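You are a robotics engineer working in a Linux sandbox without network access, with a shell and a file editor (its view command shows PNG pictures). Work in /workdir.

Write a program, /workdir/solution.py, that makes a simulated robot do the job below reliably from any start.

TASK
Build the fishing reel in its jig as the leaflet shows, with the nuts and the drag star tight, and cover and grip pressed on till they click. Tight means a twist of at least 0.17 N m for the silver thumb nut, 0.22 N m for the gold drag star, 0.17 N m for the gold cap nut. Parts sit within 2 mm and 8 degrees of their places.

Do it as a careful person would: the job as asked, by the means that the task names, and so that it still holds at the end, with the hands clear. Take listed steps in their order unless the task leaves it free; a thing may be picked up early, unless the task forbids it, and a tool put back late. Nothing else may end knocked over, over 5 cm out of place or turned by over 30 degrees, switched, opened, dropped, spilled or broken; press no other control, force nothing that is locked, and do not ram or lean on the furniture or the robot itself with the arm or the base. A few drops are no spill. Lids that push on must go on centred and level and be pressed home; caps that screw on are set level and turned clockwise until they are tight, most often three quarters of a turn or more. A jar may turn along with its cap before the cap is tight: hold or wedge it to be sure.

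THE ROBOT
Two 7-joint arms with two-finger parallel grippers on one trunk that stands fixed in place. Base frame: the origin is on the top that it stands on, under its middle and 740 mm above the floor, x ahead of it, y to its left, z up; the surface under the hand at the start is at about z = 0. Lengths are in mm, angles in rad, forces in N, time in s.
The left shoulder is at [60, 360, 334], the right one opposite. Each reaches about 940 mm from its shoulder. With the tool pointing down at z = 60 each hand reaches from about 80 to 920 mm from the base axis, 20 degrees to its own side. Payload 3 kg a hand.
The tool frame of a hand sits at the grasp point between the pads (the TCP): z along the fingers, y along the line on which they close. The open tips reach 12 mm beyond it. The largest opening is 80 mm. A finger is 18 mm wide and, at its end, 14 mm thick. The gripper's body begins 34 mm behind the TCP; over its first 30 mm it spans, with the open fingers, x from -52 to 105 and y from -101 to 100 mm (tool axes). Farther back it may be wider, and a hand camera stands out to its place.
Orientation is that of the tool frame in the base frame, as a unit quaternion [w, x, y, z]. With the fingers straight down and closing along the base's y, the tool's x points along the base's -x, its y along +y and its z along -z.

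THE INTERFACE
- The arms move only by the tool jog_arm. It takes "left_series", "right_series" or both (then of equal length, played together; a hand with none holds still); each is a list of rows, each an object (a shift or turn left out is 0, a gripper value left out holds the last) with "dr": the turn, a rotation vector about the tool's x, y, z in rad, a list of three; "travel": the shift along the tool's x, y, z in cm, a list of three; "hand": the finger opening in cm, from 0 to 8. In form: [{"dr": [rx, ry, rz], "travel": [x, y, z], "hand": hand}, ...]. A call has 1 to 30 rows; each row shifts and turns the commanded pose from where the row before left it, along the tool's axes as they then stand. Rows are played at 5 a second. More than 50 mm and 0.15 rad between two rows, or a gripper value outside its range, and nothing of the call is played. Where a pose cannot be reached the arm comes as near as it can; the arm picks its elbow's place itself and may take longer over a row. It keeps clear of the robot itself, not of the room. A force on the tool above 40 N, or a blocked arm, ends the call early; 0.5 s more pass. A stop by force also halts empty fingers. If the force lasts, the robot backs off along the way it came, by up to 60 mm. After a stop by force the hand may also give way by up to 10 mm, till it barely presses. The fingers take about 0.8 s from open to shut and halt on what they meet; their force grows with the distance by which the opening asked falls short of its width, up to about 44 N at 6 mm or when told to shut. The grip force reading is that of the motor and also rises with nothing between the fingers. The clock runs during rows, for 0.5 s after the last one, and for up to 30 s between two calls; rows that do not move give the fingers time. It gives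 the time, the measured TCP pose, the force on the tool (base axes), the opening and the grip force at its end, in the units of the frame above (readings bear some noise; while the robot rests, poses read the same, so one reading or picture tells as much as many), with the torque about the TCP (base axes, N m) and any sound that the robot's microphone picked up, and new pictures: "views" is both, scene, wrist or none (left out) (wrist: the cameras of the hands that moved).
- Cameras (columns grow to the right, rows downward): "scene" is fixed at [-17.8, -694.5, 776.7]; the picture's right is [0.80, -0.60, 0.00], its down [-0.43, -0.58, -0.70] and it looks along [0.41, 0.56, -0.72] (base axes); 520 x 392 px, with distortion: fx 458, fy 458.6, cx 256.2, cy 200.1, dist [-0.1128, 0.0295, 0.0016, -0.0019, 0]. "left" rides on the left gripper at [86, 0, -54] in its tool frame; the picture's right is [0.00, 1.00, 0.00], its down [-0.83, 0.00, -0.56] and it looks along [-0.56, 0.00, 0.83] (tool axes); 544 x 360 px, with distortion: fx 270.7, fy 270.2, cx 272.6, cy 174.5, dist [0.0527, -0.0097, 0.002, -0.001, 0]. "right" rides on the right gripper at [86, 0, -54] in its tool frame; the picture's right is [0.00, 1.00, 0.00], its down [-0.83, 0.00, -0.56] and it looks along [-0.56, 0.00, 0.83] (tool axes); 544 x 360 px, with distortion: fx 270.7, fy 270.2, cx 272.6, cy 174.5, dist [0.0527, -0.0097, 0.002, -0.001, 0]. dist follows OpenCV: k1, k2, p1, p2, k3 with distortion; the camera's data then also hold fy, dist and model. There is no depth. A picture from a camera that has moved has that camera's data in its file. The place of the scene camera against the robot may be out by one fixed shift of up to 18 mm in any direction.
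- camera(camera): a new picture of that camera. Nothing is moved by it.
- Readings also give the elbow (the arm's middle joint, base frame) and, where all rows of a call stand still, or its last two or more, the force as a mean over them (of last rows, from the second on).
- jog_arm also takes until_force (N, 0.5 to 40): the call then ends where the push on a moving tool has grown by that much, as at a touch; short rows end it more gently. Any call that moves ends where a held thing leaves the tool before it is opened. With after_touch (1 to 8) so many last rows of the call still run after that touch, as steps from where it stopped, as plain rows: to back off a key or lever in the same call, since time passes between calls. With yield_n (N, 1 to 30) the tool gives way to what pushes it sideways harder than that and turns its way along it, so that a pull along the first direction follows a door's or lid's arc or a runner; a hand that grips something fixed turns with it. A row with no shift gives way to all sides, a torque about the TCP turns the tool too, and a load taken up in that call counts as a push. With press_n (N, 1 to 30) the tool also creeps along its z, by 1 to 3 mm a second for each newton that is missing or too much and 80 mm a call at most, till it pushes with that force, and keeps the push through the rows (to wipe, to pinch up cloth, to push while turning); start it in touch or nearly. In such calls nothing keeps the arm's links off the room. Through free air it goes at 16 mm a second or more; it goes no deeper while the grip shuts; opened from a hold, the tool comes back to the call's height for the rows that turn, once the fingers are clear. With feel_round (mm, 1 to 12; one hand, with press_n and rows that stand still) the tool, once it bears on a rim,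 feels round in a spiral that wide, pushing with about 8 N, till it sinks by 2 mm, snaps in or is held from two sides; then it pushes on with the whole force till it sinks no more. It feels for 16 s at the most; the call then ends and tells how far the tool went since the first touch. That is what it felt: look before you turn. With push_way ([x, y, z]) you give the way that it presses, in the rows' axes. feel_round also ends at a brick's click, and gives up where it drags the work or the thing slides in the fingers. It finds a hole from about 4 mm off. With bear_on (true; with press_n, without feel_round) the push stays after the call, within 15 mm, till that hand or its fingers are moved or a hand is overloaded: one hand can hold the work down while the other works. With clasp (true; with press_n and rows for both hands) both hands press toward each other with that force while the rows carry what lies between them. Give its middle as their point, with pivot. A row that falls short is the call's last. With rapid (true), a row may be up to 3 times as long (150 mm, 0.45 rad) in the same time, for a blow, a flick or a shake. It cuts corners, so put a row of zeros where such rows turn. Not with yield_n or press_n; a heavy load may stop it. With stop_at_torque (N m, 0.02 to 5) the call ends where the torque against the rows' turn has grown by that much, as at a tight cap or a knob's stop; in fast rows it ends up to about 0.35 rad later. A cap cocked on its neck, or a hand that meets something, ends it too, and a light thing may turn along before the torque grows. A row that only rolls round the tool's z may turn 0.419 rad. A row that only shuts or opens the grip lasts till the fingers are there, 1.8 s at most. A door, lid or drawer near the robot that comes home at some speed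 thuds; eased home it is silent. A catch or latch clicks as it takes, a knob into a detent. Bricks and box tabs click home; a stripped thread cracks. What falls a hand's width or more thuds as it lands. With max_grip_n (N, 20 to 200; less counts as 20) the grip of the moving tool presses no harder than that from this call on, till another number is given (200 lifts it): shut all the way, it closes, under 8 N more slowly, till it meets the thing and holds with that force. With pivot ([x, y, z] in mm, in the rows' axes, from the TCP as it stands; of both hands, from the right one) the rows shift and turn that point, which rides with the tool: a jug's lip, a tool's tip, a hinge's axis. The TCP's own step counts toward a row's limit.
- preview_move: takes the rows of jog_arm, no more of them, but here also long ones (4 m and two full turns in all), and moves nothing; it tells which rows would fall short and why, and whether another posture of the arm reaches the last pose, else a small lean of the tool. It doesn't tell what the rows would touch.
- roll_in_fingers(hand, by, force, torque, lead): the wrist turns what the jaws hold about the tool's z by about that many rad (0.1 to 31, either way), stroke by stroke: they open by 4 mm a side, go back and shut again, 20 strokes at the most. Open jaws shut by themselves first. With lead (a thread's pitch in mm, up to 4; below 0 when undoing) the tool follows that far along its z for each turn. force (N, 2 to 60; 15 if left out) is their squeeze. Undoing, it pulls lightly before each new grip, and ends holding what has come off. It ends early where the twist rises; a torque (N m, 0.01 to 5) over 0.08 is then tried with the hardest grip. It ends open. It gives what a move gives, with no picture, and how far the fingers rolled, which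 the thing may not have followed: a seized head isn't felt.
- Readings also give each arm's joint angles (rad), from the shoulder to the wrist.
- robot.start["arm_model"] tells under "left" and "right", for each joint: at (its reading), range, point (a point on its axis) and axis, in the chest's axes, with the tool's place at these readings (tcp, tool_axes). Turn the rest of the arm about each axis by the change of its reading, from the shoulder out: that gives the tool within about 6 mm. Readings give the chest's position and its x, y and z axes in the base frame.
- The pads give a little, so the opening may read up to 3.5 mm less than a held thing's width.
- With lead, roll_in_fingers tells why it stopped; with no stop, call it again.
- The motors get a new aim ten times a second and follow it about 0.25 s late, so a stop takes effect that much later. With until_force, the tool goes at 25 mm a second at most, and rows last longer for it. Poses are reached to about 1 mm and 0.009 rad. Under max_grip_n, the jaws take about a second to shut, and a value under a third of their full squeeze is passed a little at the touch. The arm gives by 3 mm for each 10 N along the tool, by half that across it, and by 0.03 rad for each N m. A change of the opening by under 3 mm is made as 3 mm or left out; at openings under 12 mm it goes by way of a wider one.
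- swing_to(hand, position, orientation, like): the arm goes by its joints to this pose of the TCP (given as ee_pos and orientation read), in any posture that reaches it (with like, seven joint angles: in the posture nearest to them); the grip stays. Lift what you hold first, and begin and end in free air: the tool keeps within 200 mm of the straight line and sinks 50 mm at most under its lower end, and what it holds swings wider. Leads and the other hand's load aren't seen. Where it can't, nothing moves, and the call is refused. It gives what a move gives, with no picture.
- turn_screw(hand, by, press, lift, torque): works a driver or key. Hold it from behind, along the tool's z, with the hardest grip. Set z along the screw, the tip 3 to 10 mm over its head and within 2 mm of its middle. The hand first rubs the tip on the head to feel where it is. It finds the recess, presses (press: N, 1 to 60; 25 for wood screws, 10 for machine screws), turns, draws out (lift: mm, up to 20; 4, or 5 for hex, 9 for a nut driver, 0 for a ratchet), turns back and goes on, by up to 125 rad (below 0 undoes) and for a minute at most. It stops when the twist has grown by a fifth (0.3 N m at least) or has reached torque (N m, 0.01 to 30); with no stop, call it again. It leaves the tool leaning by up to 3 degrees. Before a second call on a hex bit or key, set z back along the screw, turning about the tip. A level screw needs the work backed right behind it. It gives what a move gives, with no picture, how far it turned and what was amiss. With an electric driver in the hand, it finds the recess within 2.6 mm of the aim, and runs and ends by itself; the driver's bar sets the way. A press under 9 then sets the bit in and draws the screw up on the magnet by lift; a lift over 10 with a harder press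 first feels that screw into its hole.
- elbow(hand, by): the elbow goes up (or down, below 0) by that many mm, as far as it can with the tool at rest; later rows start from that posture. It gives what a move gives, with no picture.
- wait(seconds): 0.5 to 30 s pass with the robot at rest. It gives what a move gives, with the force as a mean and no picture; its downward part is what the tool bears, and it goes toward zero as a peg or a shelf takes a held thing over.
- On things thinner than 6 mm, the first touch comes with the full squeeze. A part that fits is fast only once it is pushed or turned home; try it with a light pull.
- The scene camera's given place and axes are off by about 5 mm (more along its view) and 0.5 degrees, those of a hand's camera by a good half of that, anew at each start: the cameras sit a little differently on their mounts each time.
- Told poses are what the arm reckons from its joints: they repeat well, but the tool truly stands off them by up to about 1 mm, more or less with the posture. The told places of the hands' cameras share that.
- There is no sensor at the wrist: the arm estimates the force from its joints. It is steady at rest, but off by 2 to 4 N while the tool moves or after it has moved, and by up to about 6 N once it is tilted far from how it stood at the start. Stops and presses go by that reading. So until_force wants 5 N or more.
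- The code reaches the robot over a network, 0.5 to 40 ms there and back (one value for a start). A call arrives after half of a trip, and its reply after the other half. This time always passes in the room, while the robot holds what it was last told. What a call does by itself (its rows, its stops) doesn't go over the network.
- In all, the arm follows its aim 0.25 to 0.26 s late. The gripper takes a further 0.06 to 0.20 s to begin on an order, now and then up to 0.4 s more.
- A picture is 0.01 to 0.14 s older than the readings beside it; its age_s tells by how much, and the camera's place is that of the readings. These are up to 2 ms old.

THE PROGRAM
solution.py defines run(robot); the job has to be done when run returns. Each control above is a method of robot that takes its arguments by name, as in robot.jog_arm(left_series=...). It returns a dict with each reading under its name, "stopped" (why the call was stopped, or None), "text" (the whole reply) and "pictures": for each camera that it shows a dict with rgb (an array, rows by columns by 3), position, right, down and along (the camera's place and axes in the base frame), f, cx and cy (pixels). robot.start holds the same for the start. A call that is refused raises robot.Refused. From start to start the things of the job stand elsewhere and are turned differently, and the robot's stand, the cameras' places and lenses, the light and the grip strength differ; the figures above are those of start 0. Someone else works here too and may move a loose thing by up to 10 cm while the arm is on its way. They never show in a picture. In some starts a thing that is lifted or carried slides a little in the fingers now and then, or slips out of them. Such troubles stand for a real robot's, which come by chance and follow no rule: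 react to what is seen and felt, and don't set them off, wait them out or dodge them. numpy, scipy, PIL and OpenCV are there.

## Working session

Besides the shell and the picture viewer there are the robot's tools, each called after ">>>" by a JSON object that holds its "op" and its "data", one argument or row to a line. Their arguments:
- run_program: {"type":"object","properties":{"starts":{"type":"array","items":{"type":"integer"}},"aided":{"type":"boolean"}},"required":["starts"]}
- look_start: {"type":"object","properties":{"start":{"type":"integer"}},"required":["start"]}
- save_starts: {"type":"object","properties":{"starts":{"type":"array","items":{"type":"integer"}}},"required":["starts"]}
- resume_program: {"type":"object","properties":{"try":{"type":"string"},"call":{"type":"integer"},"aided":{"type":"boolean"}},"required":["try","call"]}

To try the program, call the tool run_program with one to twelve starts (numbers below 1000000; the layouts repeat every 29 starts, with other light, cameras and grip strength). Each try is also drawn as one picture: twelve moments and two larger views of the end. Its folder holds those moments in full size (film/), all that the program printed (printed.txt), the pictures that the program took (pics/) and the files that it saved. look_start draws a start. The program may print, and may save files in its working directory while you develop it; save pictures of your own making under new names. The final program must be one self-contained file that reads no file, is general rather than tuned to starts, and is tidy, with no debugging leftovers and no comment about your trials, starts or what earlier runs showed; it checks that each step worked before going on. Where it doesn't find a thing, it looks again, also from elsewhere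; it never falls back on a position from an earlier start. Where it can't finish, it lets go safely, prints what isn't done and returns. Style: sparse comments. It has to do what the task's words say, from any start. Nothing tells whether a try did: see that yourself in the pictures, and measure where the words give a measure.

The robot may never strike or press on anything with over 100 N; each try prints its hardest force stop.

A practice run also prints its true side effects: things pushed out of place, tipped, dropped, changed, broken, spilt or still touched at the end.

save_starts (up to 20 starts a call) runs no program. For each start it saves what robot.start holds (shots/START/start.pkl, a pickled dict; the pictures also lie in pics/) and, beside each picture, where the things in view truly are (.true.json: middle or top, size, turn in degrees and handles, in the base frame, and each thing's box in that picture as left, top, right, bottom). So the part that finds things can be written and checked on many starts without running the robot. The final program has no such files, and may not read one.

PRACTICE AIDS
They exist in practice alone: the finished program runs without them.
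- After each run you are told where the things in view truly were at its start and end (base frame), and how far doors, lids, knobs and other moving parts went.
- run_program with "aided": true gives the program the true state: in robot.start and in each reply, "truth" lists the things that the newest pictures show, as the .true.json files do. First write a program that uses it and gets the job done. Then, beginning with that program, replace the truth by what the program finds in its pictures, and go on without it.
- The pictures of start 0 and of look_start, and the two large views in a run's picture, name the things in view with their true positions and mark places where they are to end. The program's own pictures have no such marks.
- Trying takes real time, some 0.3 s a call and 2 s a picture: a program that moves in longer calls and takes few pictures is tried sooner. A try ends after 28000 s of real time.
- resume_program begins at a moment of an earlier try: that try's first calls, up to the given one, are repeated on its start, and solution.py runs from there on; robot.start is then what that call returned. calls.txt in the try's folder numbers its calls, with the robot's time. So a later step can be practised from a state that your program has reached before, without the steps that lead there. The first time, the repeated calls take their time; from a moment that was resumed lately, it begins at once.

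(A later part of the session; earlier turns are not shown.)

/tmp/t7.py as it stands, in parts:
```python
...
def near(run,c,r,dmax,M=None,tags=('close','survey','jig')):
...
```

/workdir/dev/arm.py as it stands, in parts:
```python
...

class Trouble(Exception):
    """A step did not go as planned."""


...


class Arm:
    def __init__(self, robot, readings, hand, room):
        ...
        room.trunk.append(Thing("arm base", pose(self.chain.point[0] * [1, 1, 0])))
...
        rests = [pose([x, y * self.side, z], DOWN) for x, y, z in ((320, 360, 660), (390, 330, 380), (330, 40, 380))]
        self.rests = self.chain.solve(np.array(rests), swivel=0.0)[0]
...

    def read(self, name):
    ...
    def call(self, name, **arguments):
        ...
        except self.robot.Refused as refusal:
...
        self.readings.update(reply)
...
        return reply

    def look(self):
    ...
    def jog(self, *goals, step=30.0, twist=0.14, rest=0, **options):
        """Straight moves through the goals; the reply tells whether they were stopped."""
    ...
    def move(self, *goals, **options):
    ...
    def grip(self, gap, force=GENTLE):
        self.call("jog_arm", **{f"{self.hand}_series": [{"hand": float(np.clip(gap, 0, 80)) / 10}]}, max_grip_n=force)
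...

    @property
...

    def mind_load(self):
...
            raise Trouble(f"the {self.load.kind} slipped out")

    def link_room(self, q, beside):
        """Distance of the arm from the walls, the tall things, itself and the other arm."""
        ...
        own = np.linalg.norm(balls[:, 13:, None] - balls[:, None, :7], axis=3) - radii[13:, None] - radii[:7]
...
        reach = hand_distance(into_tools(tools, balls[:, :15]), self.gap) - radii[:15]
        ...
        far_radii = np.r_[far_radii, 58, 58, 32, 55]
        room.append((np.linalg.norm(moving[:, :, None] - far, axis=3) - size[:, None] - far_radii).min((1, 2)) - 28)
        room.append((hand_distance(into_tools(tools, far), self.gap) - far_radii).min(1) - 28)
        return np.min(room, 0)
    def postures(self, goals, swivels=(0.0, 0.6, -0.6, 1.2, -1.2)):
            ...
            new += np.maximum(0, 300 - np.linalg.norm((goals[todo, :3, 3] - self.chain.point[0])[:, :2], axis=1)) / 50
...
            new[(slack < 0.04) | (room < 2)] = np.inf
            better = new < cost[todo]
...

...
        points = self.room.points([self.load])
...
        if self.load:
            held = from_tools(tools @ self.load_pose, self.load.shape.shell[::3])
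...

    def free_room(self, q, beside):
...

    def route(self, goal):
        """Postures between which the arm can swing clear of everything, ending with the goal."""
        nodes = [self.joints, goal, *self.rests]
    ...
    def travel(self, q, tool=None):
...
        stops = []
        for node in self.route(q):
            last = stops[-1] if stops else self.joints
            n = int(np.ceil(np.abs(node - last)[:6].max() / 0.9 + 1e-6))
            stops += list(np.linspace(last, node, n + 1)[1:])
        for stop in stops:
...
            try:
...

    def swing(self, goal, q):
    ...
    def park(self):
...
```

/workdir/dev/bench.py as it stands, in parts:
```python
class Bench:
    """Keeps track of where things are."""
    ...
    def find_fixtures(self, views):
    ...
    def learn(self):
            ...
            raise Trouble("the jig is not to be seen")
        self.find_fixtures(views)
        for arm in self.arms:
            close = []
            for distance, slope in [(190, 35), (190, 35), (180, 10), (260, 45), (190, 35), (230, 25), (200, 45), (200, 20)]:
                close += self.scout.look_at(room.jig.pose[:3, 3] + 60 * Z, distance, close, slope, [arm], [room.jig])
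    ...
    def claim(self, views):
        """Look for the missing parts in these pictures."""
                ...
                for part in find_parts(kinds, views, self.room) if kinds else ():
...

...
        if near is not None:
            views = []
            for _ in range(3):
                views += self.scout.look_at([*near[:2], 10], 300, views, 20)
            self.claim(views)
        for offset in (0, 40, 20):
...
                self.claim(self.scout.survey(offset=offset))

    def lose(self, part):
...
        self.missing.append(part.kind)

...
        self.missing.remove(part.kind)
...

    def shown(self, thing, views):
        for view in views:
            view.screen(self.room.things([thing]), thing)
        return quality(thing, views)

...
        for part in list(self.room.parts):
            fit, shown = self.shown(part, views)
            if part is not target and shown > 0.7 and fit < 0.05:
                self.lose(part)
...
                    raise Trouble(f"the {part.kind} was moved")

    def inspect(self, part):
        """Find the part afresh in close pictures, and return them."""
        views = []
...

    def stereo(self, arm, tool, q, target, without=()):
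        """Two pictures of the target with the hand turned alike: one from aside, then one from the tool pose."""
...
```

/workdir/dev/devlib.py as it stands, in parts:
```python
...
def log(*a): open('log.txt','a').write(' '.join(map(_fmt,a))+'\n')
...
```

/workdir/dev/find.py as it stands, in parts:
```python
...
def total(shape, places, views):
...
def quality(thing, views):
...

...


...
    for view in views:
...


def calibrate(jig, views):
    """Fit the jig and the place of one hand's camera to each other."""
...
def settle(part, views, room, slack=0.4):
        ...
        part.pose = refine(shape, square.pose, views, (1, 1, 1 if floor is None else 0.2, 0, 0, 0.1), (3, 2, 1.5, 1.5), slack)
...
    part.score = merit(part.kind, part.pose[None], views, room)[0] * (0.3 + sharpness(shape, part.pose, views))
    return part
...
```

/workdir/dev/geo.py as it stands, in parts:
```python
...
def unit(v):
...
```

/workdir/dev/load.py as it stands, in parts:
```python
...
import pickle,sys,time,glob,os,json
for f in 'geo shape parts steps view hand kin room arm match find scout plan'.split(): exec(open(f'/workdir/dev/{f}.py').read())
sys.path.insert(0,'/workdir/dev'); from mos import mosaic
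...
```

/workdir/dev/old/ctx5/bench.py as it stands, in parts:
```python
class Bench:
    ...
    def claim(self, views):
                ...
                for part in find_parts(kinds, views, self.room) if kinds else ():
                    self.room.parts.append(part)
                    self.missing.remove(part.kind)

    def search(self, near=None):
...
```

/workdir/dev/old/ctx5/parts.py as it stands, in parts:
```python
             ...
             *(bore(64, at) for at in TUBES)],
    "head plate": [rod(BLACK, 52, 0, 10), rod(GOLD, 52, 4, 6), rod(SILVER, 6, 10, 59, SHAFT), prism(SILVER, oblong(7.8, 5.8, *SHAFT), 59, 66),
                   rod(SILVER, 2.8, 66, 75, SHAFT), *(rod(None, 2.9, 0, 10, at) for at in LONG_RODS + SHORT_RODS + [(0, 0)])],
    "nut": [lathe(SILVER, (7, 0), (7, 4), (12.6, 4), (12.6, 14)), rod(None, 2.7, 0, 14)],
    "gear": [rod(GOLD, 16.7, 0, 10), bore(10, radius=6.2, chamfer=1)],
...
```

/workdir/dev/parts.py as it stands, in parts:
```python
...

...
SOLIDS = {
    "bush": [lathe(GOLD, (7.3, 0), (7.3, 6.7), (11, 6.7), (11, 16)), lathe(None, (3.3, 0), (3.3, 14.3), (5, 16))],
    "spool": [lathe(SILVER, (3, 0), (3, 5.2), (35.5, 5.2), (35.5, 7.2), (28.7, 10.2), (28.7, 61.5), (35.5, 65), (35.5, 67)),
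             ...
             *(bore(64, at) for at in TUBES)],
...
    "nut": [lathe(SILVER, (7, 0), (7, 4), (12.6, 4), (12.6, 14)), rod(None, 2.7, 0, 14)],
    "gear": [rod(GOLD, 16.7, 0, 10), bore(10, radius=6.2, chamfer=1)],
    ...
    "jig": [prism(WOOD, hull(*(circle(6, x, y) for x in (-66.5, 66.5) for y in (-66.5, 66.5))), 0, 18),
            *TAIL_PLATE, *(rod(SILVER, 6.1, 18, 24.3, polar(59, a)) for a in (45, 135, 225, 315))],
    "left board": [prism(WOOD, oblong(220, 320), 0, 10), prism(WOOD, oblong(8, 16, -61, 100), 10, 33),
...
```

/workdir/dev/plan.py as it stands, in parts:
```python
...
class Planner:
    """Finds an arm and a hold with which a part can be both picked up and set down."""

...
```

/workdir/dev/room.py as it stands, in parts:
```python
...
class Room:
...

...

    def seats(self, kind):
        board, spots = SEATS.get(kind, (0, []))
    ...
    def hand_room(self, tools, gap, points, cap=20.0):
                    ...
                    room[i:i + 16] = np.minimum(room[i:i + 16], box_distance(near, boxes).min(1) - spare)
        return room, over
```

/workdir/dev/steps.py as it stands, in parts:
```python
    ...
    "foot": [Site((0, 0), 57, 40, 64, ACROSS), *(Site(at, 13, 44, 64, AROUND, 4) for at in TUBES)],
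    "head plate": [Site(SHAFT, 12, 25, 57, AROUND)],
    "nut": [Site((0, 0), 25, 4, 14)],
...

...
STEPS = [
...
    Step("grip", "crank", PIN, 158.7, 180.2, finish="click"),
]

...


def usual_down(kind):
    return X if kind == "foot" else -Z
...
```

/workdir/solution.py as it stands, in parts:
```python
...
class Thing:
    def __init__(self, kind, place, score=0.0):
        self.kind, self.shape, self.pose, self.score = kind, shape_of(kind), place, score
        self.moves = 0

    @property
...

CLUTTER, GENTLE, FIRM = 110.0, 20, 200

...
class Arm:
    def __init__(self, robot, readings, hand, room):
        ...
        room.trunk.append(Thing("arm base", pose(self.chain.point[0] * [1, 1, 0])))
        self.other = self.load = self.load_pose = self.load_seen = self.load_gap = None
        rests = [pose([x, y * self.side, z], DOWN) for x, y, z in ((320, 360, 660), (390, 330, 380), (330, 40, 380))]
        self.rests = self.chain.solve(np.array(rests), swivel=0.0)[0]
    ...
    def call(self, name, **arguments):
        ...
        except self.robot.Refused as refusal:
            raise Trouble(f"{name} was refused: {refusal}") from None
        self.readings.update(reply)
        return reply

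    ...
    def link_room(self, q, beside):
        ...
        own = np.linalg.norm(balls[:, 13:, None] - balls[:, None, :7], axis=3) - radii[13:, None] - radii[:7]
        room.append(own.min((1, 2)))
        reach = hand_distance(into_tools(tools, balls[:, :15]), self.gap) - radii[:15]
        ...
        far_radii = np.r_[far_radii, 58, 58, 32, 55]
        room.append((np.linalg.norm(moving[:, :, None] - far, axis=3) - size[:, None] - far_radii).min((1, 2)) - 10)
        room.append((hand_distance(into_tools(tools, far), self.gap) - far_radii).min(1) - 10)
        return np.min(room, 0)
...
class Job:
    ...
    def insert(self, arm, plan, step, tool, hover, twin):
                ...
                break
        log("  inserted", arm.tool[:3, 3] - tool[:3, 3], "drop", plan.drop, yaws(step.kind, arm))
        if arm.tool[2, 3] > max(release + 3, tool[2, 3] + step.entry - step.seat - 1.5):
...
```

View /tmp/m.png

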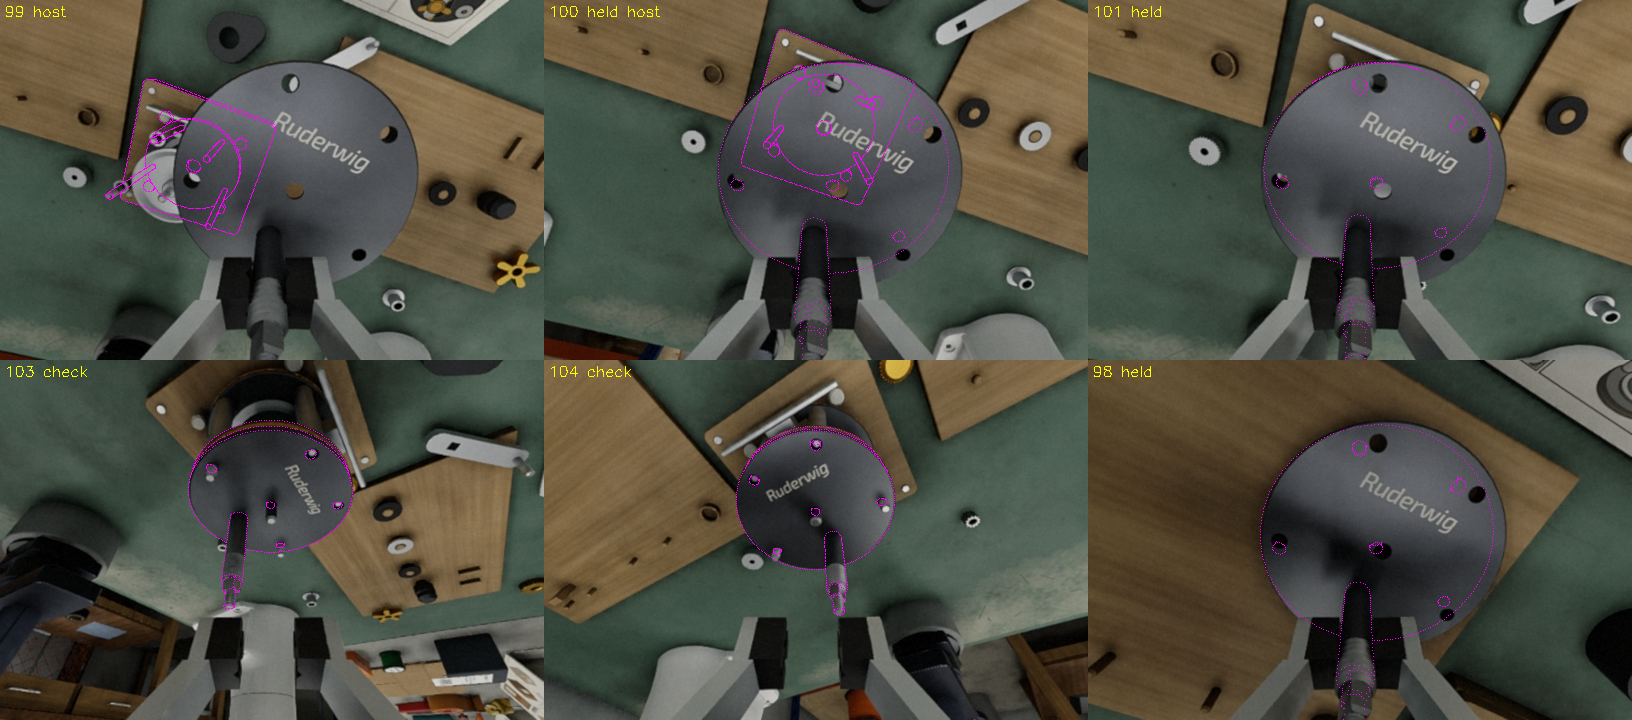

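```bash
cd /workdir; mkdir -p dev/old/ctx5 && cp dev/*.py dev/old/ctx5/ && python3 - <<'E'
import re
def sub(f,a,b,n=1):
    p=f'/workdir/dev/{f}.py'; s=open(p).read(); assert s.count(a)>=1,(f,a); open(p,'w').write(s.replace(a,b) if n==0 else s.replace(a,b,n))

# ---- parts
sub('parts','''SOLIDS = {
''','''HEAD_PLATE = [rod(BLACK, 52, 0, 10), rod(GOLD, 52, 4, 6), rod(SILVER, 6, 10, 59, SHAFT),
              prism(SILVER, oblong(7.8, 5.8, *SHAFT), 59, 66), rod(SILVER, 2.8, 66, 75, SHAFT)]
TAIL_PLATE = [rod(BLACK, 51.8, 18, 27), rod(None, 7.8, 20, 27), *(rod(SILVER, 2.7, 27, 110, at) for at in LONG_RODS),
              *(rod(SILVER, 2.7, 27, 97.5, at) for at in SHORT_RODS)]
SOLIDS = {
''')
sub('parts','''    "head plate": [rod(BLACK, 52, 0, 10), rod(GOLD, 52, 4, 6), rod(SILVER, 6, 10, 59, SHAFT), prism(SILVER, oblong(7.8, 5.8, *SHAFT), 59, 66),
                   rod(SILVER, 2.8, 66, 75, SHAFT), *(rod(None, 2.9, 0, 10, at) for at in LONG_RODS + SHORT_RODS + [(0, 0)])],
''','''    "head plate": [*HEAD_PLATE, *(rod(None, 2.9, 0, 10, at) for at in LONG_RODS + SHORT_RODS + [(0, 0)])],
    "frame": [*HEAD_PLATE, *(rod(SILVER, 2.7, 10, 18.5, at) for at in LONG_RODS), rod(SILVER, 3.1, 10, 24),
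              *(rod(None, 2.9, 6, 10, at) for at in SHORT_RODS)],
    "tail plate": TAIL_PLATE,
''')
sub('parts','''            rod(BLACK, 51.8, 18, 27), rod(None, 7.8, 20, 27), *(rod(SILVER, 2.7, 27, 110, at) for at in LONG_RODS),
            *(rod(SILVER, 2.7, 27, 97.5, at) for at in SHORT_RODS),
            *(rod(SILVER, 6.1''','''            *TAIL_PLATE, *(rod(SILVER, 6.1''')

# ---- steps
s=open('/workdir/dev/steps.py').read()
a=s.index("# The leaflet's steps"); b=s.index("def usual_down")
s=s[:a]+'''# The leaflet's steps. Heights of the part's underside over the bench: where it ends, and where it meets its host's rim.
# It comes down from `clear` mm over that rim, with the hand leaning by about `lean`, and may fall the last `drop` mm.
Step = namedtuple("Step", "kind host at seat entry lean drop finish clear", defaults=(0, 0, None, 8))
STEPS = [
    Step("bush", "tail plate", (0, 0), 21, 27.5, -8),
    Step("spool", "tail plate", (0, 0), 24.3, 37, 15),
    Step("foot", "tail plate", (polar(44, 30)[0], 0), 27.6, 97.5, 60, 50),
    *(Step("pillar", "tail plate", at, 27.6, 111, 15, 25) for at in LONG_RODS),
    Step("head plate", "tail plate", (0, 0), 91.7, 111, 15, clear=12),
    *(Step("nut", "frame", at, 101.7, 111, finish="screw") for at in LONG_RODS),
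    Step("pinion", "frame", (0, 0), 101.7, 116, 30, 3),
    Step("gear", "frame", SHAFT, 101.7, 150, 30, 20),
    Step("black washer", "frame", SHAFT, 111.7, 150, 30, 15),
    Step("steel washer", "frame", SHAFT, 114.2, 150, 30, 15),
    Step("black washer", "frame", SHAFT, 117, 150, 30, 15),
    Step("sleeve", "frame", SHAFT, 119.5, 150, 30, 10),
    Step("cover", "frame", SHAFT, 101.7, 116, 15, finish="click"),
    Step("star", "frame", SHAFT, 137, 150, finish="screw"),
    Step("crank", "frame", SHAFT, 150.7, 157.7, 15, clear=15),
    Step("cap", "frame", SHAFT, 158.7, 167.4, finish="screw"),
    Step("grip", "crank", PIN, 158.7, 180.2, finish="click"),
]

# Pitch, and the squeeze at which the pads slip on the part at nearly twice the twist that it needs.
THREADS = {"nut": (1.0, 44), "star": (1.25, 26), "cap": (1.0, 44)}


'''+s[b:]
open('/workdir/dev/steps.py','w').write(s)

# ---- arm
sub('arm','CLUTTER, GENTLE, FIRM = 110.0, 20, 200','CLUTTER, GENTLE = 110.0, 20')
sub('arm','''    """A step did not go as planned."""
''','''    """A step did not go as planned."""


class Refusal(Trouble):
    """The robot turned a call down and did not move."""
''')
sub('arm','''        self.other = self.load = self.load_pose = self.load_seen = self.load_gap = None
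''','''        self.other = self.load = self.load_pose = self.load_seen = self.load_gap = self.load_down = None
        self.shut, self.clicks, self.shunned = False, 0, []
''')
sub('arm','''            raise Trouble(f"{name} was refused: {refusal}") from None
        self.readings.update(reply)
''','''            raise Refusal(f"{name} was refused: {refusal}") from None
        self.readings.update(reply)
        self.clicks += any(sound in str(reply.get("heard")) for sound in ("snap", "click"))
''')
sub('arm','''        self.call("jog_arm", **{f"{self.hand}_series": [{"hand": float(np.clip(gap, 0, 80)) / 10}]}, max_grip_n=force)

    def mind_load(self):
        if self.load and self.gap < self.load_gap - 2:
''','''        self.call("jog_arm", **{f"{self.hand}_series": [{"hand": float(np.clip(gap, 0, 80)) / 10}]}, max_grip_n=force)
        self.shut = gap == 0

    @property
    def lost_load(self):
        return bool(self.load) and self.gap < self.load_gap - 2

    def mind_load(self):
        if self.lost_load:
''')
sub('arm','room.append(own.min((1, 2)))','room.append(own.min((1, 2)) - 40)')
sub('arm','''- size[:, None] - far_radii).min((1, 2)) - 10)''','''- size[:, None] - far_radii).min((1, 2)) - 28)''')
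sub('arm','''self.gap) - far_radii).min(1) - 10)''','''self.gap) - far_radii).min(1) - 28)''')
sub('arm','''            new[(slack < 0.04)''','''            new += sum(8 * (np.abs(q - bad)[:, :6].max(1) < 0.3) for bad in self.shunned)
            new[(slack < 0.04)''')
sub('arm','''    def free_room(self, q, beside):
        tools = self.chain.forward(q)[0]
        points = self.room.points([self.load])
        room = np.minimum(np.minimum(*self.room.hand_room(tools, self.gap, points)), self.link_room(q, beside) + 8)
''','''    def tool_room(self, tools):
        """Distance of the hand and its load from the things on the bench."""
        points = self.room.points([self.load])
        room = np.minimum(*self.room.hand_room(tools, self.gap, points))
''')
sub('arm','''        return room

    def route(''','''        return room

    def free_room(self, q, beside):
        return np.minimum(self.tool_room(self.chain.forward(q)[0]), self.link_room(q, beside) + 8)

    def route(''')
sub('arm','''        stops = []
        for node in self.route(q):
            last = stops[-1] if stops else self.joints
            n = int(np.ceil(np.abs(node - last)[:6].max() / 0.9 + 1e-6))
            stops += list(np.linspace(last, node, n + 1)[1:])
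        for stop in stops:
            self.swing(self.chain.forward(stop)[0][0] if tool is None or stop is not stops[-1] else tool, stop)
''','''        """Swing to the posture; one that cannot be got to is shunned from then on."""
        self.shunned.append(q)
        stops = []
        for node in self.route(q):
            last = stops[-1] if stops else self.joints
            n = int(np.ceil(np.abs(node - last)[:6].max() / 0.9 + 1e-6))
            stops += list(np.linspace(last, node, n + 1)[1:])
        for stop in stops:
            way = self.chain.forward(np.linspace(self.joints, stop, 6)[1:])[0]
            if tool is not None and stop is stops[-1]:
                way[-1] = tool
            try:
                self.swing(way[-1], stop)
            except Refusal:
                self.move(*way)
        self.shunned.pop()
''')

# ---- room
sub('room','''        self.moves = 0
''','')
sub('room','''    def seats(self, kind):''','''    def remove(self, thing):
        for group in (self.parts, self.built):
            group[:] = [t for t in group if t is not thing]

    def seats(self, kind):''')

# ---- find
sub('find','''def calibrate(''','''def likeness(kind, place, views):
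    return sharpness(shape_of(kind), place, views) + 0.5 * quality(Thing(kind, place), views)[0]


def turned_to_holes(place, views, centre, angles):
    """The head plate turned about a point of its own, so that its holes lie on those in the pictures."""
    rings = np.vstack([np.c_[circle(r, *at), np.full(20, 10)] for at in LONG_RODS + SHORT_RODS for r in (1.3, 4.4)])
    places, worth = place @ pose([*centre, 0]) @ spin(deg(angles)) @ inv(pose([*centre, 0])), np.zeros(len(angles))
    for view in views:
        cells = view.cells(view.project(from_tools(places, rings).reshape(-1, 4, 2, 20, 3)))
        step = np.linalg.norm(np.median(np.diff(view.tone[cells], axis=2)[:, :, 0], 2), axis=2) * view.free[cells].all((2, 3))
        worth += (step / (step + 0.5)).sum(1)
    return places[worth.argmax()] if worth.max() > np.median(worth) + 1 else place


def calibrate(''')
sub('find','''    part.score = merit(''','''    if part.kind == "head plate":
        part.pose = turned_to_holes(part.pose, views, (0, 0), np.arange(-180, 180))
    part.score = merit(''')

# ---- bench
sub('bench','''        self.find_fixtures(views)
        self.search()
''','''        self.find_fixtures(views)
        room.built.append(Thing("tail plate", room.jig.pose))
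        self.search()
''')
s=open('/workdir/dev/bench.py').read()
a=s.index("    def search("); b=s.index("    def stereo(")
s=s[:a]+'''    def search(self, kind=None, near=None):
        """Look for a missing part, or for all of them: first near a place, then all over the bench."""
        if near is not None:
            views = []
            for _ in range(3):
                views += self.scout.look_at([*near[:2], 10], 300, views, 20)
            self.claim(views)
        for offset in (0, 40, 20):
            if kind in self.missing if kind else self.missing:
                log("  survey for", kind, self.missing)  #D
                self.claim(self.scout.survey(offset=offset))

    def lose(self, part):
        self.room.remove(part)
        self.missing.append(part.kind)

    def keep(self, part, group):
        self.missing.remove(part.kind)
        group.append(part)

    def shown(self, thing, views):
        for view in views:
            view.screen(self.room.things([thing]), thing)
        return quality(thing, views)

    def review(self, views, target):
        """Follow any other part that these pictures show to have been moved."""
        for part in list(self.room.parts):
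            fit, shown = self.shown(part, views)
            if part is not target and shown > 0.7 and fit < 0.05:
                self.lose(part)
                found, before = find_parts([part.kind], views, self.room), part.middle
                part.pose = found[0].pose if found else part.pose
                self.keep(part, self.room.parts)
                log("  review", part.kind, before, fit, shown, part.middle if found else None)  #D
                if np.linalg.norm(part.middle - before) > 10:
                    raise Trouble(f"the {part.kind} was moved")

    def inspect(self, part):
        """Find the part afresh in close pictures, and return them."""
        views = []
        for slope in (40, 15, 40)[:2 + (self.room.plain_floor(part, part) is None or tilt_of(part.pose) > 0.1)]:
            views += self.scout.look_at(part.middle, 150 + part.shape.radius, views, slope, without=[part])
        self.lose(part)
        for found in find_parts([part.kind], views, self.room, part.middle) if views else ():
            self.shown(found, views)
            part.pose = settle(found, views, self.room).pose
            self.keep(part, self.room.parts)
            self.review(views, part)
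            return views
        for view in views: note(view, "gone", [part])  #D
        self.search(part.kind, part.middle)
        raise Trouble(f"the {part.kind} was not where it had been seen")

'''+s[b:]
s=s.replace('''                    self.room.parts.append(part)
                    self.missing.remove(part.kind)
''','''                    self.keep(part, self.room.parts)
                    log("  found", part.kind, part.middle, np.degrees(tilt_of(part.pose)), part.score, off_truth(part))  #D
''')
open('/workdir/dev/bench.py','w').write(s)
E
cat > /workdir/dev/grasp.py <<'E'
class Hand(Arm):
    """An arm, and what it does with its fingers."""

    def close_on(self, kind, width, force=GENTLE):
        self.grip(0, force)
        if not -3.5 < self.gap - width < 2:
            raise Trouble(f"the {kind} is not held as it should be")

    def take(self, part, hold, width):
        """Come down on the part and grip it."""
        tool = part.pose @ hold
        self.move(shifted(tool, Z * 30), shifted(tool, Z * 12), until_force=12)
        self.jog(tool, step=3, until_force=8)
        if self.tool[2, 3] - tool[2, 3] > 2.5:
            raise Trouble(f"something is in the way at the {part.kind}")
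        self.close_on(part.kind, width)
        log("  gap", self.gap, width, self.read("finger_force"), (inv(tool) @ self.tool)[:3, 3], self.read("contact_force"))  #D
        self.room.remove(part)
        held = inv(self.tool) @ part.pose
        self.load, self.load_gap, self.load_down = part, self.gap, -tool[2, :3]
        self.load_pose = self.load_seen = shifted(held, Y * (inv(hold)[1, 3] - held[1, 3]))
        view = self.look()
        if part.kind == "head plate":
            view.screen([])
            turned = turned_to_holes(view.tool @ self.load_pose, [view], SHAFT, np.arange(-15, 15.1, 0.5))
            log("  holes", np.degrees(yaw_of(turned @ inv(view.tool @ self.load_pose))))  #D
            self.load_pose = self.load_seen = inv(view.tool) @ turned
        self.has_slid(view, (X, -X))
        self.load_seen = self.fit_load(view, self.load_seen)

    def fit_load(self, view, guess):
        spread, reaches = (0.5, 0.3, 1, 0.003, 0.04, 0.003), (3, 2, 1.5, 1.5)
        return inv(view.tool) @ refine(self.load.shape, view.tool @ guess, [view], spread, reaches, 0.01, axes=view.tool)

    def has_slid(self, view, ways=None):
        """Whether the picture shows the load to have slid between the pads, as by its weight; if so, follow it."""
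        shape, ways = self.load.shape, unit(np.array(ways or (self.load_down, -view.tool[2, :3])) * [1, 0, 1])
        view.screen([])
        guesses = shifted(self.load_seen, np.vstack([np.outer(np.arange(2, 13), way) for way in ways]))
        likeliest = np.argsort(-total(shape, view.tool @ guesses, [view]))[:3]
        fits = [self.fit_load(view, guess) for guess in (self.load_seen, *guesses[likeliest])]
        marks = np.array([likeness(self.load.kind, view.tool @ fit, [view]) for fit in fits]) - [0, 0.1, 0.1, 0.1]
        seen = fits[marks.argmax()]
        before, now = (apply(view.tool @ place, shape.corners) for place in (self.load_seen, seen))
        shift, pixels = (np.linalg.norm(d, axis=1).mean() for d in (now - before, view.project(now) - view.project(before)))
        log("   held", (now - before).mean(0) @ view.tool[:3, :3], "px", pixels, marks, "true", off_truth(Thing(self.load.kind, view.tool @ self.load_pose), view.tool))  #D
        note(view, "held", [Thing(self.load.kind, view.tool @ seen)])  #D
        if shift < 2 or pixels < 3:
            return False
        log("   SLID")  #D
        self.load_pose, self.load_seen = seen @ inv(self.load_seen) @ self.load_pose, seen
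        return True

    def let_go(self, height):
        """Open the fingers a little, and rise to the height."""
        self.load = None
        self.grip(max(self.gap + 7, 13))
        self.jog(shifted(self.aim, Z * max(10, height - self.aim[2, 3])), step=12, until_force=15)

    def withdraw(self):
        for _ in range(5):
            if self.tool_room(self.tool[None])[0] > 12:
                break
            self.jog(shifted(self.aim, Z * 30), step=10, until_force=15)

    def lowest_hover(self, tool, q, rise):
        """The lowest free place over the tool pose, and the posture for it."""
        tools = shifted(tool, (rise + np.arange(0, 130, 8.0))[:, None] * Z)
        joints, slack = self.chain.solve(tools, q, rounds=20)
        ok = (self.free_room(joints, self.other.home) > 12) & (slack > 0.03)
        best = ok.argmax() if ok.any() else max((slack > 0.03).sum() - 1, 0)
        return tools[best], joints[best]

    def hover_over(self, tool, q, rise):
        hover, q = self.lowest_hover(tool, q, rise)
        self.other.park()
        self.travel(q, hover)

    def lower(self, height):
        """Go straight down; False if the load bears on something before."""
        for _ in range(12):
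            reply = self.jog(shifted(self.aim, Z * (height - self.aim[2, 3])), step=2, until_force=8)  #D-reply
            level = self.tool[2, 3]
            log("   lower", level - height, self.read("contact_force"), bool(reply["stopped"]), heard(reply))  #D
            if level < height + 1:
                return True
            self.jog(shifted(self.aim, Z * (level - 2.5 - self.aim[2, 3])), step=1.25)
            if self.tool[2, 3] > level - 1:
                break
        return False

    def feel(self, centre):
        """Bear lightly on the rim and circle outward until the load sinks."""
        level, angles = self.tool[2, 3], np.sqrt(np.arange(20, 1000, 14.0))
        spiral = centre + np.c_[np.cos(angles), np.sin(angles)] * angles[:, None] * 0.1
        for arc in np.array_split(spiral, len(spiral) // 3):
            self.jog(*pose(np.c_[arc, np.full(len(arc), level - 2.2)], self.aim[:3, :3]))
            if self.tool[2, 3] < level - 1.1:
                log("   felt", self.tool[:2, 3] - centre, self.read("contact_force"))  #D
                self.jog(pose([*self.tool[:2, 3], level - 2.2], self.aim[:3, :3]))
                return True
        log("   felt nothing")  #D
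        self.jog(pose([*centre, level - 1], self.aim[:3, :3]), step=1)
        return False

    def press(self, top, gap, clicks):
        """Push on the point with upright fingertips, until there is a click beyond this count."""
        tool = pose(top + Z * 12, align(self.aim[:3, 2], -Z) @ self.aim[:3, :3])
        self.grip(gap)
        self.hover_over(tool, self.joints, 30)
        self.move(shifted(tool, Z * 12), until_force=10)
        self.jog(tool, step=3, until_force=7)
        pushes = 0
        for _ in range(20):
            reply = self.jog(shifted(self.aim, -Z))
            log("   press", self.tool[:3, 3] - tool[:3, 3], self.read("contact_force"), heard(reply), reply["stopped"])  #D
            pushes += self.clicks > clicks
            if pushes > 2 or reply["stopped"] or self.read("contact_force")[2] > 33:
                break
        self.jog(shifted(self.aim, Z * 45), step=10)

    def leeway(self, axis, tool, part, gap):
        """The angles, clockwise about the upright axis, between which the open hand is free to turn."""
        angles = deg(np.arange(-216, 217, 8))
        q = self.joints + np.outer(angles, np.eye(7)[6])
        free = (self.chain.slack(q)[:, 6] > 0.3) & (self.link_room(q, self.other.joints) > 2)
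        free &= self.room.hand_room(axis @ spin(-angles) @ inv(axis) @ tool, gap, self.room.points([part]))[0] > 3
        spans = ndimage.label(free | (np.abs(angles - STROKE / 2) < STROKE / 2 + 0.01))[0]
        angles = angles[spans == spans[len(angles) // 2]]
        return max(angles[0], angles[-1] - 3 * STROKE), angles[-1]

    def roll(self, axis, tool, start, end, pace, **options):
        """Turn about the axis from one (angle, height) to another; returns where it ended, and whether by a stop."""
        angles, heights = np.linspace(start, end, int(abs(end[0] - start[0]) / pace) + 2)[1:].T
        arc = shifted(axis @ spin(-angles) @ inv(axis) @ tool, Z * heights[:, None])
        pivot = ((inv(tool) @ axis)[:3, 3] * [1, 1, 0]).tolist()
        stopped = bool(self.jog(*arc, twist=0.45, pivot=pivot, rapid=pace > 0.15, **options)["stopped"])
        return np.array([end[0] + yaw_of(arc[-1] @ inv(self.tool)), end[1]]), stopped

    def screw(self, part, tool, width):
        """Run the part down its thread in quick strokes, and tighten it in slow ones; `tool` holds it on its seat."""
        (pitch, force), axis, q = THREADS[part.kind], pose(part.pose[:3, 3]), self.joints
        low, high = self.leeway(axis, tool, part, width + 8)
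        lead, at = pitch / (2 * np.pi), np.array([0, self.tool[2, 3] - tool[2, 3]])
        height = np.clip(at[1], 0, 6.3 * pitch)
        log("  screw", np.degrees([low, high]), at[1], q)  #D
        easy, turned, stops = height / lead - deg(290), 0.0, 0
        while stops < 3:
            if turned > easy + 6 * np.pi:
                raise Trouble(f"the {part.kind} does not get tight")
            quick = turned < easy - 0.1
            start = np.array([low + ((turned - low + 0.05) % STROKE - 0.05) * (part.kind in SPINS), max(height - lead * turned, 0)])
            self.grip(self.gap + 9)
            if self.roll(axis, tool, at, start, 0.42)[1]:
                raise Trouble(f"the hand cannot turn round the {part.kind}")
            if np.abs(self.joints - q)[:6].max() > 0.3:
                self.swing(self.aim, q + np.eye(7)[6] * start[0])
            self.close_on(part.kind, width, GENTLE if quick else force)
            span = max(min(high - start[0], easy - turned if quick else STROKE), 0.3)
            end = start + span * np.array([1, -lead - 0.2])
            at, stopped = self.roll(axis, tool, start, end, 0.42) if quick else self.roll(axis, tool, start, end, 0.13, stop_at_torque=0.28)
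            turned += at[0] - start[0]
            stops = stops + 1 if stopped and not quick and at[0] - start[0] < 0.22 else 0
            log("   stroke", np.degrees(start[0]), np.degrees(at[0] - start[0]), stopped, turned / 2 / np.pi, self.gap, self.read("finger_force"), self.read("contact_force"), self.read("torque")[2], self.tool[2, 3] - tool[2, 3], peek(self, part.kind, not quick or turned < 5))  #D
        at[1] = start[1]
        self.roll(axis, tool, at, at + [deg(25), 0], 0.06)
        log("   last", self.gap, self.read("torque")[2], peek(self, part.kind, True))  #D
E
cat > /workdir/dev/work.py <<'E'
class Fitting:
    """One step of the leaflet, and how far it has got."""

    def __init__(self, step, bench):
        self.step, self.kind, self.bench, self.room = step, step.kind, bench, bench.room
        self.planner = Planner(bench.arms, self.room)
        self.host = next(thing for thing in self.room.built if thing.kind == step.host)
        self.depth = step.entry - step.seat
        self.part = self.plan = self.twin = self.left_at = None
        self.fast, self.regrasps, self.regrips, self.patience = False, 0, 0, 18
        for arm in bench.arms:
            arm.shunned, arm.clicks = [], 0

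    @property
    def seat(self):
        at = apply(self.host.pose, np.array([*self.step.at, self.step.entry - self.host.pose[2, 3]]))
        return pose([*at[:2], self.step.seat]) @ spin(yaw_of(self.host.pose))

    def complete(self):
        trouble = None
        while self.patience > 0:
            self.patience -= 1
            try:
                if trouble:
                    self.recover()
                trouble = None
                if self.left_at is None:
                    self.fetch()
                elif self.verify():
                    return
            except Trouble as cause:
                log("TROUBLE", cause)  #D
                trouble = cause
        raise trouble or Trouble(f"the {self.kind} does not go into its place")

    def recover(self):
        """Get the hands empty and clear."""
        for arm in self.bench.arms:
            arm.call("wait", seconds=1.0)
            part, slipped = arm.load, arm.lost_load
            if slipped or (arm.shut and not part):
                arm.let_go(0)
            arm.withdraw()
            if slipped and self.left_at is None:
                self.bench.missing.append(part.kind)
                self.bench.search(part.kind, arm.tool[:3, 3])
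            elif arm.load:
                self.left_at = None
                self.set_down(arm)

    def fetch(self):
        """Bring the part to its place, or else to one where it can be taken better."""
        loose = [part for part in self.room.parts if part.kind == self.kind]
        if not loose:
            self.patience -= 4
            return self.bench.search(self.kind)
        part = self.part = self.part if self.part in loose else loose[0]
        views = self.bench.inspect(part)
        for view in views: note(view, "inspect", [part])  #D
        t0 = time.process_time()  #D
        plan, direct = self.choose(part)
        log("plan", part.kind, part.middle, np.degrees(tilt_of(part.pose)), off_truth(part), direct, plan.cost, plan.arm.hand, "drop", plan.drop, "hold", plan.hold[:3, 3], "lean", np.degrees(np.arcsin(plan.hold[2, 0])), "cpu", time.process_time() - t0)  #D
        self.pick(part, plan, views)
        if direct:
            self.plan, self.twin = plan, inv(self.seat) @ plan.goal
            self.mount()
        else:
            self.set_down(plan.arm)

    def choose(self, part):
        """A plan, and whether it ends on the reel. What must go on level is taken there only from a level rest."""
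        screw = self.step.finish == "screw"
        if tilt_of(part.pose) < 0.05 or self.regrasps > 2 or not (screw or self.kind == "head plate"):
            goals = self.seat @ twins(self.kind, 36 if screw else None)
            roll = (2 if self.kind in SPINS else 1.2) * STROKE * screw
            plan = self.planner.plan(part, goals, self.step.lean, self.step.drop, self.depth + 20, roll, 9 + 3 * self.regrasps)
            if plan:
                return plan, True
        for down in downs_of(part):
            plan = self.planner.plan(part, self.planner.rest_goals(part, down), drop=3)
            if plan:
                return plan, False
        raise Trouble(f"the {self.kind} cannot be taken hold of")

    def pick(self, part, plan, earlier):
        arm, part.pose = plan.arm, plan.pick @ inv(plan.hold)
        arm.grip(plan.gap)
        views = self.bench.stereo(arm, shifted(plan.pick, Z * HOVER), plan.pick_joints, part.middle, [part])
        if self.bench.shown(part, views[-1:])[0] < 0.1:
            note(views[-1], "moved", [part])  #D
            raise Trouble(f"the {self.kind} was moved")
        self.bench.review(views, part)
        self.bench.shown(part, earlier + views)
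        before = part.middle  #D
        settle(part, earlier + views, self.room, [0.8] * len(earlier) + [0.08] * len(views))
        log("  pick shift", part.middle - before, "tilt", np.degrees(tilt_of(part.pose)), off_truth(part), "q", quality(part, views), [sharpness(part.shape, part.pose, [v]) for v in earlier + views])  #D
        for view in views: note(view, "pick", [part])  #D
        arm.take(part, plan.hold, plan.width)
        arm.move(shifted(arm.aim, Z * HOVER), step=12)

    def set_down(self, arm):
        part, (goal, q) = arm.load, self.planner.put_down(arm)
        arm.hover_over(goal @ inv(arm.load_pose), q, 25)
        arm.has_slid(arm.look())
        tool, height = goal @ inv(arm.load_pose), arm.aim[2, 3]
        arm.move(pose([*tool[:2, 3], height], tool[:3, :3]), shifted(tool, Z * 10), until_force=12)
        arm.jog(shifted(tool, -Z * 2), step=2, until_force=6)
        log("  set down", goal[:3, 3], arm.tool[2, 3] - tool[2, 3])  #D
        part.pose, self.regrasps = goal, self.regrasps + 1
        self.room.parts.append(part)
        arm.let_go(height)

    def find_host(self, views, screens):
        """Fit the reel to these pictures: it has some play in its jig."""
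        room, host, before = self.room, self.host, self.host.pose
        for view in views:
            view.screen([*(t for t in room.built if t.middle[2] > host.pose[2, 3] and t is not host), *screens])
        spread, reaches = (1, 1, 0.5, 0.001, 0.001, 0.03), (3, 2, 1.5, 1.5)
        if host.kind == "tail plate":
            jig = refine(room.jig.shape, room.jig.pose, views, (1, 1, 0.5, 0.001, 0.001, 0.003), reaches, 0.08)
            host.pose, room.jig.pose = jig @ inv(room.jig.pose) @ host.pose, jig
        turns = np.array([0, -3, 3, -6, 6])
        fits = [refine(host.shape, host.pose @ spin(deg(angle)), views, spread, reaches, 0.08) for angle in turns]
        marks = np.array([sharpness(host.shape, fit, views) for fit in fits]) - 0.004 * np.abs(turns)
        host.pose = fits[marks.argmax()]
        log("  host", host.kind, host.pose[:3, 3] - before[:3, 3], np.degrees(rotvec(host.pose[:3, :3] @ before[:3, :3].T)), marks, "yaw", np.degrees(yaw_of(host.pose)), off_truth(host))  #D
        for view in views: note(view, "host", [host])  #D

    def mount(self):
        arm, clear = self.plan.arm, self.depth + self.step.clear
        hover, q = arm.lowest_hover(self.seat @ self.twin @ inv(arm.load_pose), self.plan.place_joints, clear + 17)
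        views = self.bench.stereo(arm, hover, q, self.seat[:3, 3] + Z * self.depth, [self.host, self.room.jig])
        self.left_at, self.fast = clear, False
        arm.has_slid(views[-1])
        self.find_host(views, [])
        for _ in range(3):
            tool = self.seat @ self.twin @ inv(arm.load_pose)
            over = pose([*tool[:2, 3], max(arm.aim[2, 3], tool[2, 3] + clear)], tool[:3, :3])
            arm.move(over, shifted(tool, Z * clear), step=5, until_force=10)
            if not arm.has_slid(arm.look()):
                break
        self.insert()

    def insert(self):
        """Lower the held part onto its seat, feeling for the way in where it bears on a rim, and make it fast."""
        arm, finish, part = self.plan.arm, self.step.finish, self.part
        tool, clear = self.seat @ self.twin @ inv(arm.load_pose), self.depth + self.step.clear
        release = 0 if finish else max(self.plan.drop, 3)
        inside = tool[2, 3] + max(self.depth - 1.5, release + 1.5)
        for _ in range(4):
            if arm.lower(tool[2, 3] + release) or arm.tool[2, 3] < inside or not arm.feel(tool[:2, 3]):
                break
        log("  inserted", arm.tool[:3, 3] - tool[:3, 3], "drop", self.plan.drop, "inside", inside - tool[2, 3])  #D
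        if arm.tool[2, 3] > inside + 2.5 * (finish == "screw"):
            raise Trouble(f"the {self.kind} does not go in")
        arm.load, part.pose, self.left_at = None, self.seat, arm.tool[2, 3] - tool[2, 3]
        self.room.built.append(part)
        if finish == "screw":
            arm.screw(part, self.seat @ self.twin @ self.plan.hold, self.plan.width)
        arm.let_go(tool[2, 3] + clear + 17)
        if finish == "click":
            arm.press(part.pose[:3, 3] + Z * part.shape.high[2], 24 * (self.kind == "cover"), 0)
        self.fast = finish != "click" or arm.clicks > 0

    def locate(self):
        """Where close pictures show the part on its seat or over it, and how well the seat itself fits."""
        part, arm, views = self.part, self.plan.arm, []
        self.room.remove(part)
        part.pose = self.seat
        self.room.built.append(part)
        for slope in (50, 35):
            views += self.bench.scout.look_at(part.middle, 160, views, slope, [arm], [part])
        if not views:
            raise Trouble(f"the {self.kind} cannot be looked at")
        self.find_host(views, [])
        part.pose = self.seat
        self.bench.shown(part, views)
        turns = spin(deg(np.arange(0, 72, 3) if self.kind == "star" else np.zeros(1)))
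        places = shifted(part.pose @ turns, np.arange(0, min(self.left_at + 12, self.depth + 8), 1.5)[:, None, None] * Z)
        evidence, most, shown = tally(part.shape, places.reshape(-1, 4, 4), views).reshape(3, len(places), -1)
        scores = evidence / np.maximum(most, 1) * np.minimum(shown, 1)
        places, tilt = places[np.arange(len(places)), scores.argmax(1)], 0.06 if self.kind == "crank" else 0.02
        fits = [refine(part.shape, places[k], views, (0.7, 0.7, 0.5, tilt, tilt, 0.03), (3, 2, 1.5))
                for k in (0, *(2 + np.argsort(-scores.max(1)[2:])[:4]))]
        fits = fits[:1] + [fit for fit in fits[1:] if fit[2, 3] > self.step.seat + 3]
        marks = np.array([likeness(self.kind, fit, views) for fit in fits])
        best = (marks - 0.05 * (np.arange(len(fits)) > 0)).argmax()
        log("  check", [f[2, 3] - self.step.seat for f in fits], marks, best, fits[best][:3, 3] - self.seat[:3, 3], "true", off_truth(Thing(self.kind, fits[best])))  #D
        for view in views: note(view, "check", [Thing(self.kind, fits[best])])  #D
        return fits[best] if marks[best] > 0.33 else None, bool(best)

    def verify(self):
        """Whether the part is home; if it is not, go on with it from where it is."""
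        part, (place, hanging) = self.part, self.locate()
        if place is None:
            self.bench.lose(part)
            self.bench.search(self.kind, part.middle)
            if self.kind not in self.bench.missing:
                self.left_at = None
                return False
            self.bench.keep(part, self.room.built)
            place, hanging, self.patience = part.pose, False, self.patience - 4
        height = place[2, 3] - self.step.seat
        if self.fast and (not hanging or height < self.plan.drop - 1 or self.regrips > 2):
            part.pose = pose(self.seat[:3, 3]) @ spin(yaw_of(place))
            if self.kind == "head plate":
                self.room.built[-1] = Thing("frame", part.pose)
            return True
        if not hanging and not self.step.finish:
            self.fast = True
        else:
            self.regrip(place)
        return False

    def regrip(self, place):
        arm, part, self.regrips = self.plan.arm, self.part, self.regrips + 1
        if self.kind == "star":
            self.twin = spin(-(yaw_of(self.seat @ self.twin @ inv(place)) % STROKE)) @ self.twin
        part.pose = shifted(self.seat @ self.twin, place[:3, 3] - self.seat[:3, 3])
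        arm.grip(self.plan.width + 7)
        arm.hover_over(part.pose @ self.plan.hold, self.plan.place_joints, 35)
        arm.take(part, self.plan.hold, self.plan.width)
        self.insert()


def make_bench(robot):
    room, readings = Room(), dict(robot.start)
    left, right = (Hand(robot, readings, hand, room) for hand in ("left", "right"))
    left.other, right.other = right, left
    return Bench([left, right], room)
E
cd /workdir; grep -n "FIRM\|\.moves" dev/*.py | grep -v devlib
```

```text
(no output)
```

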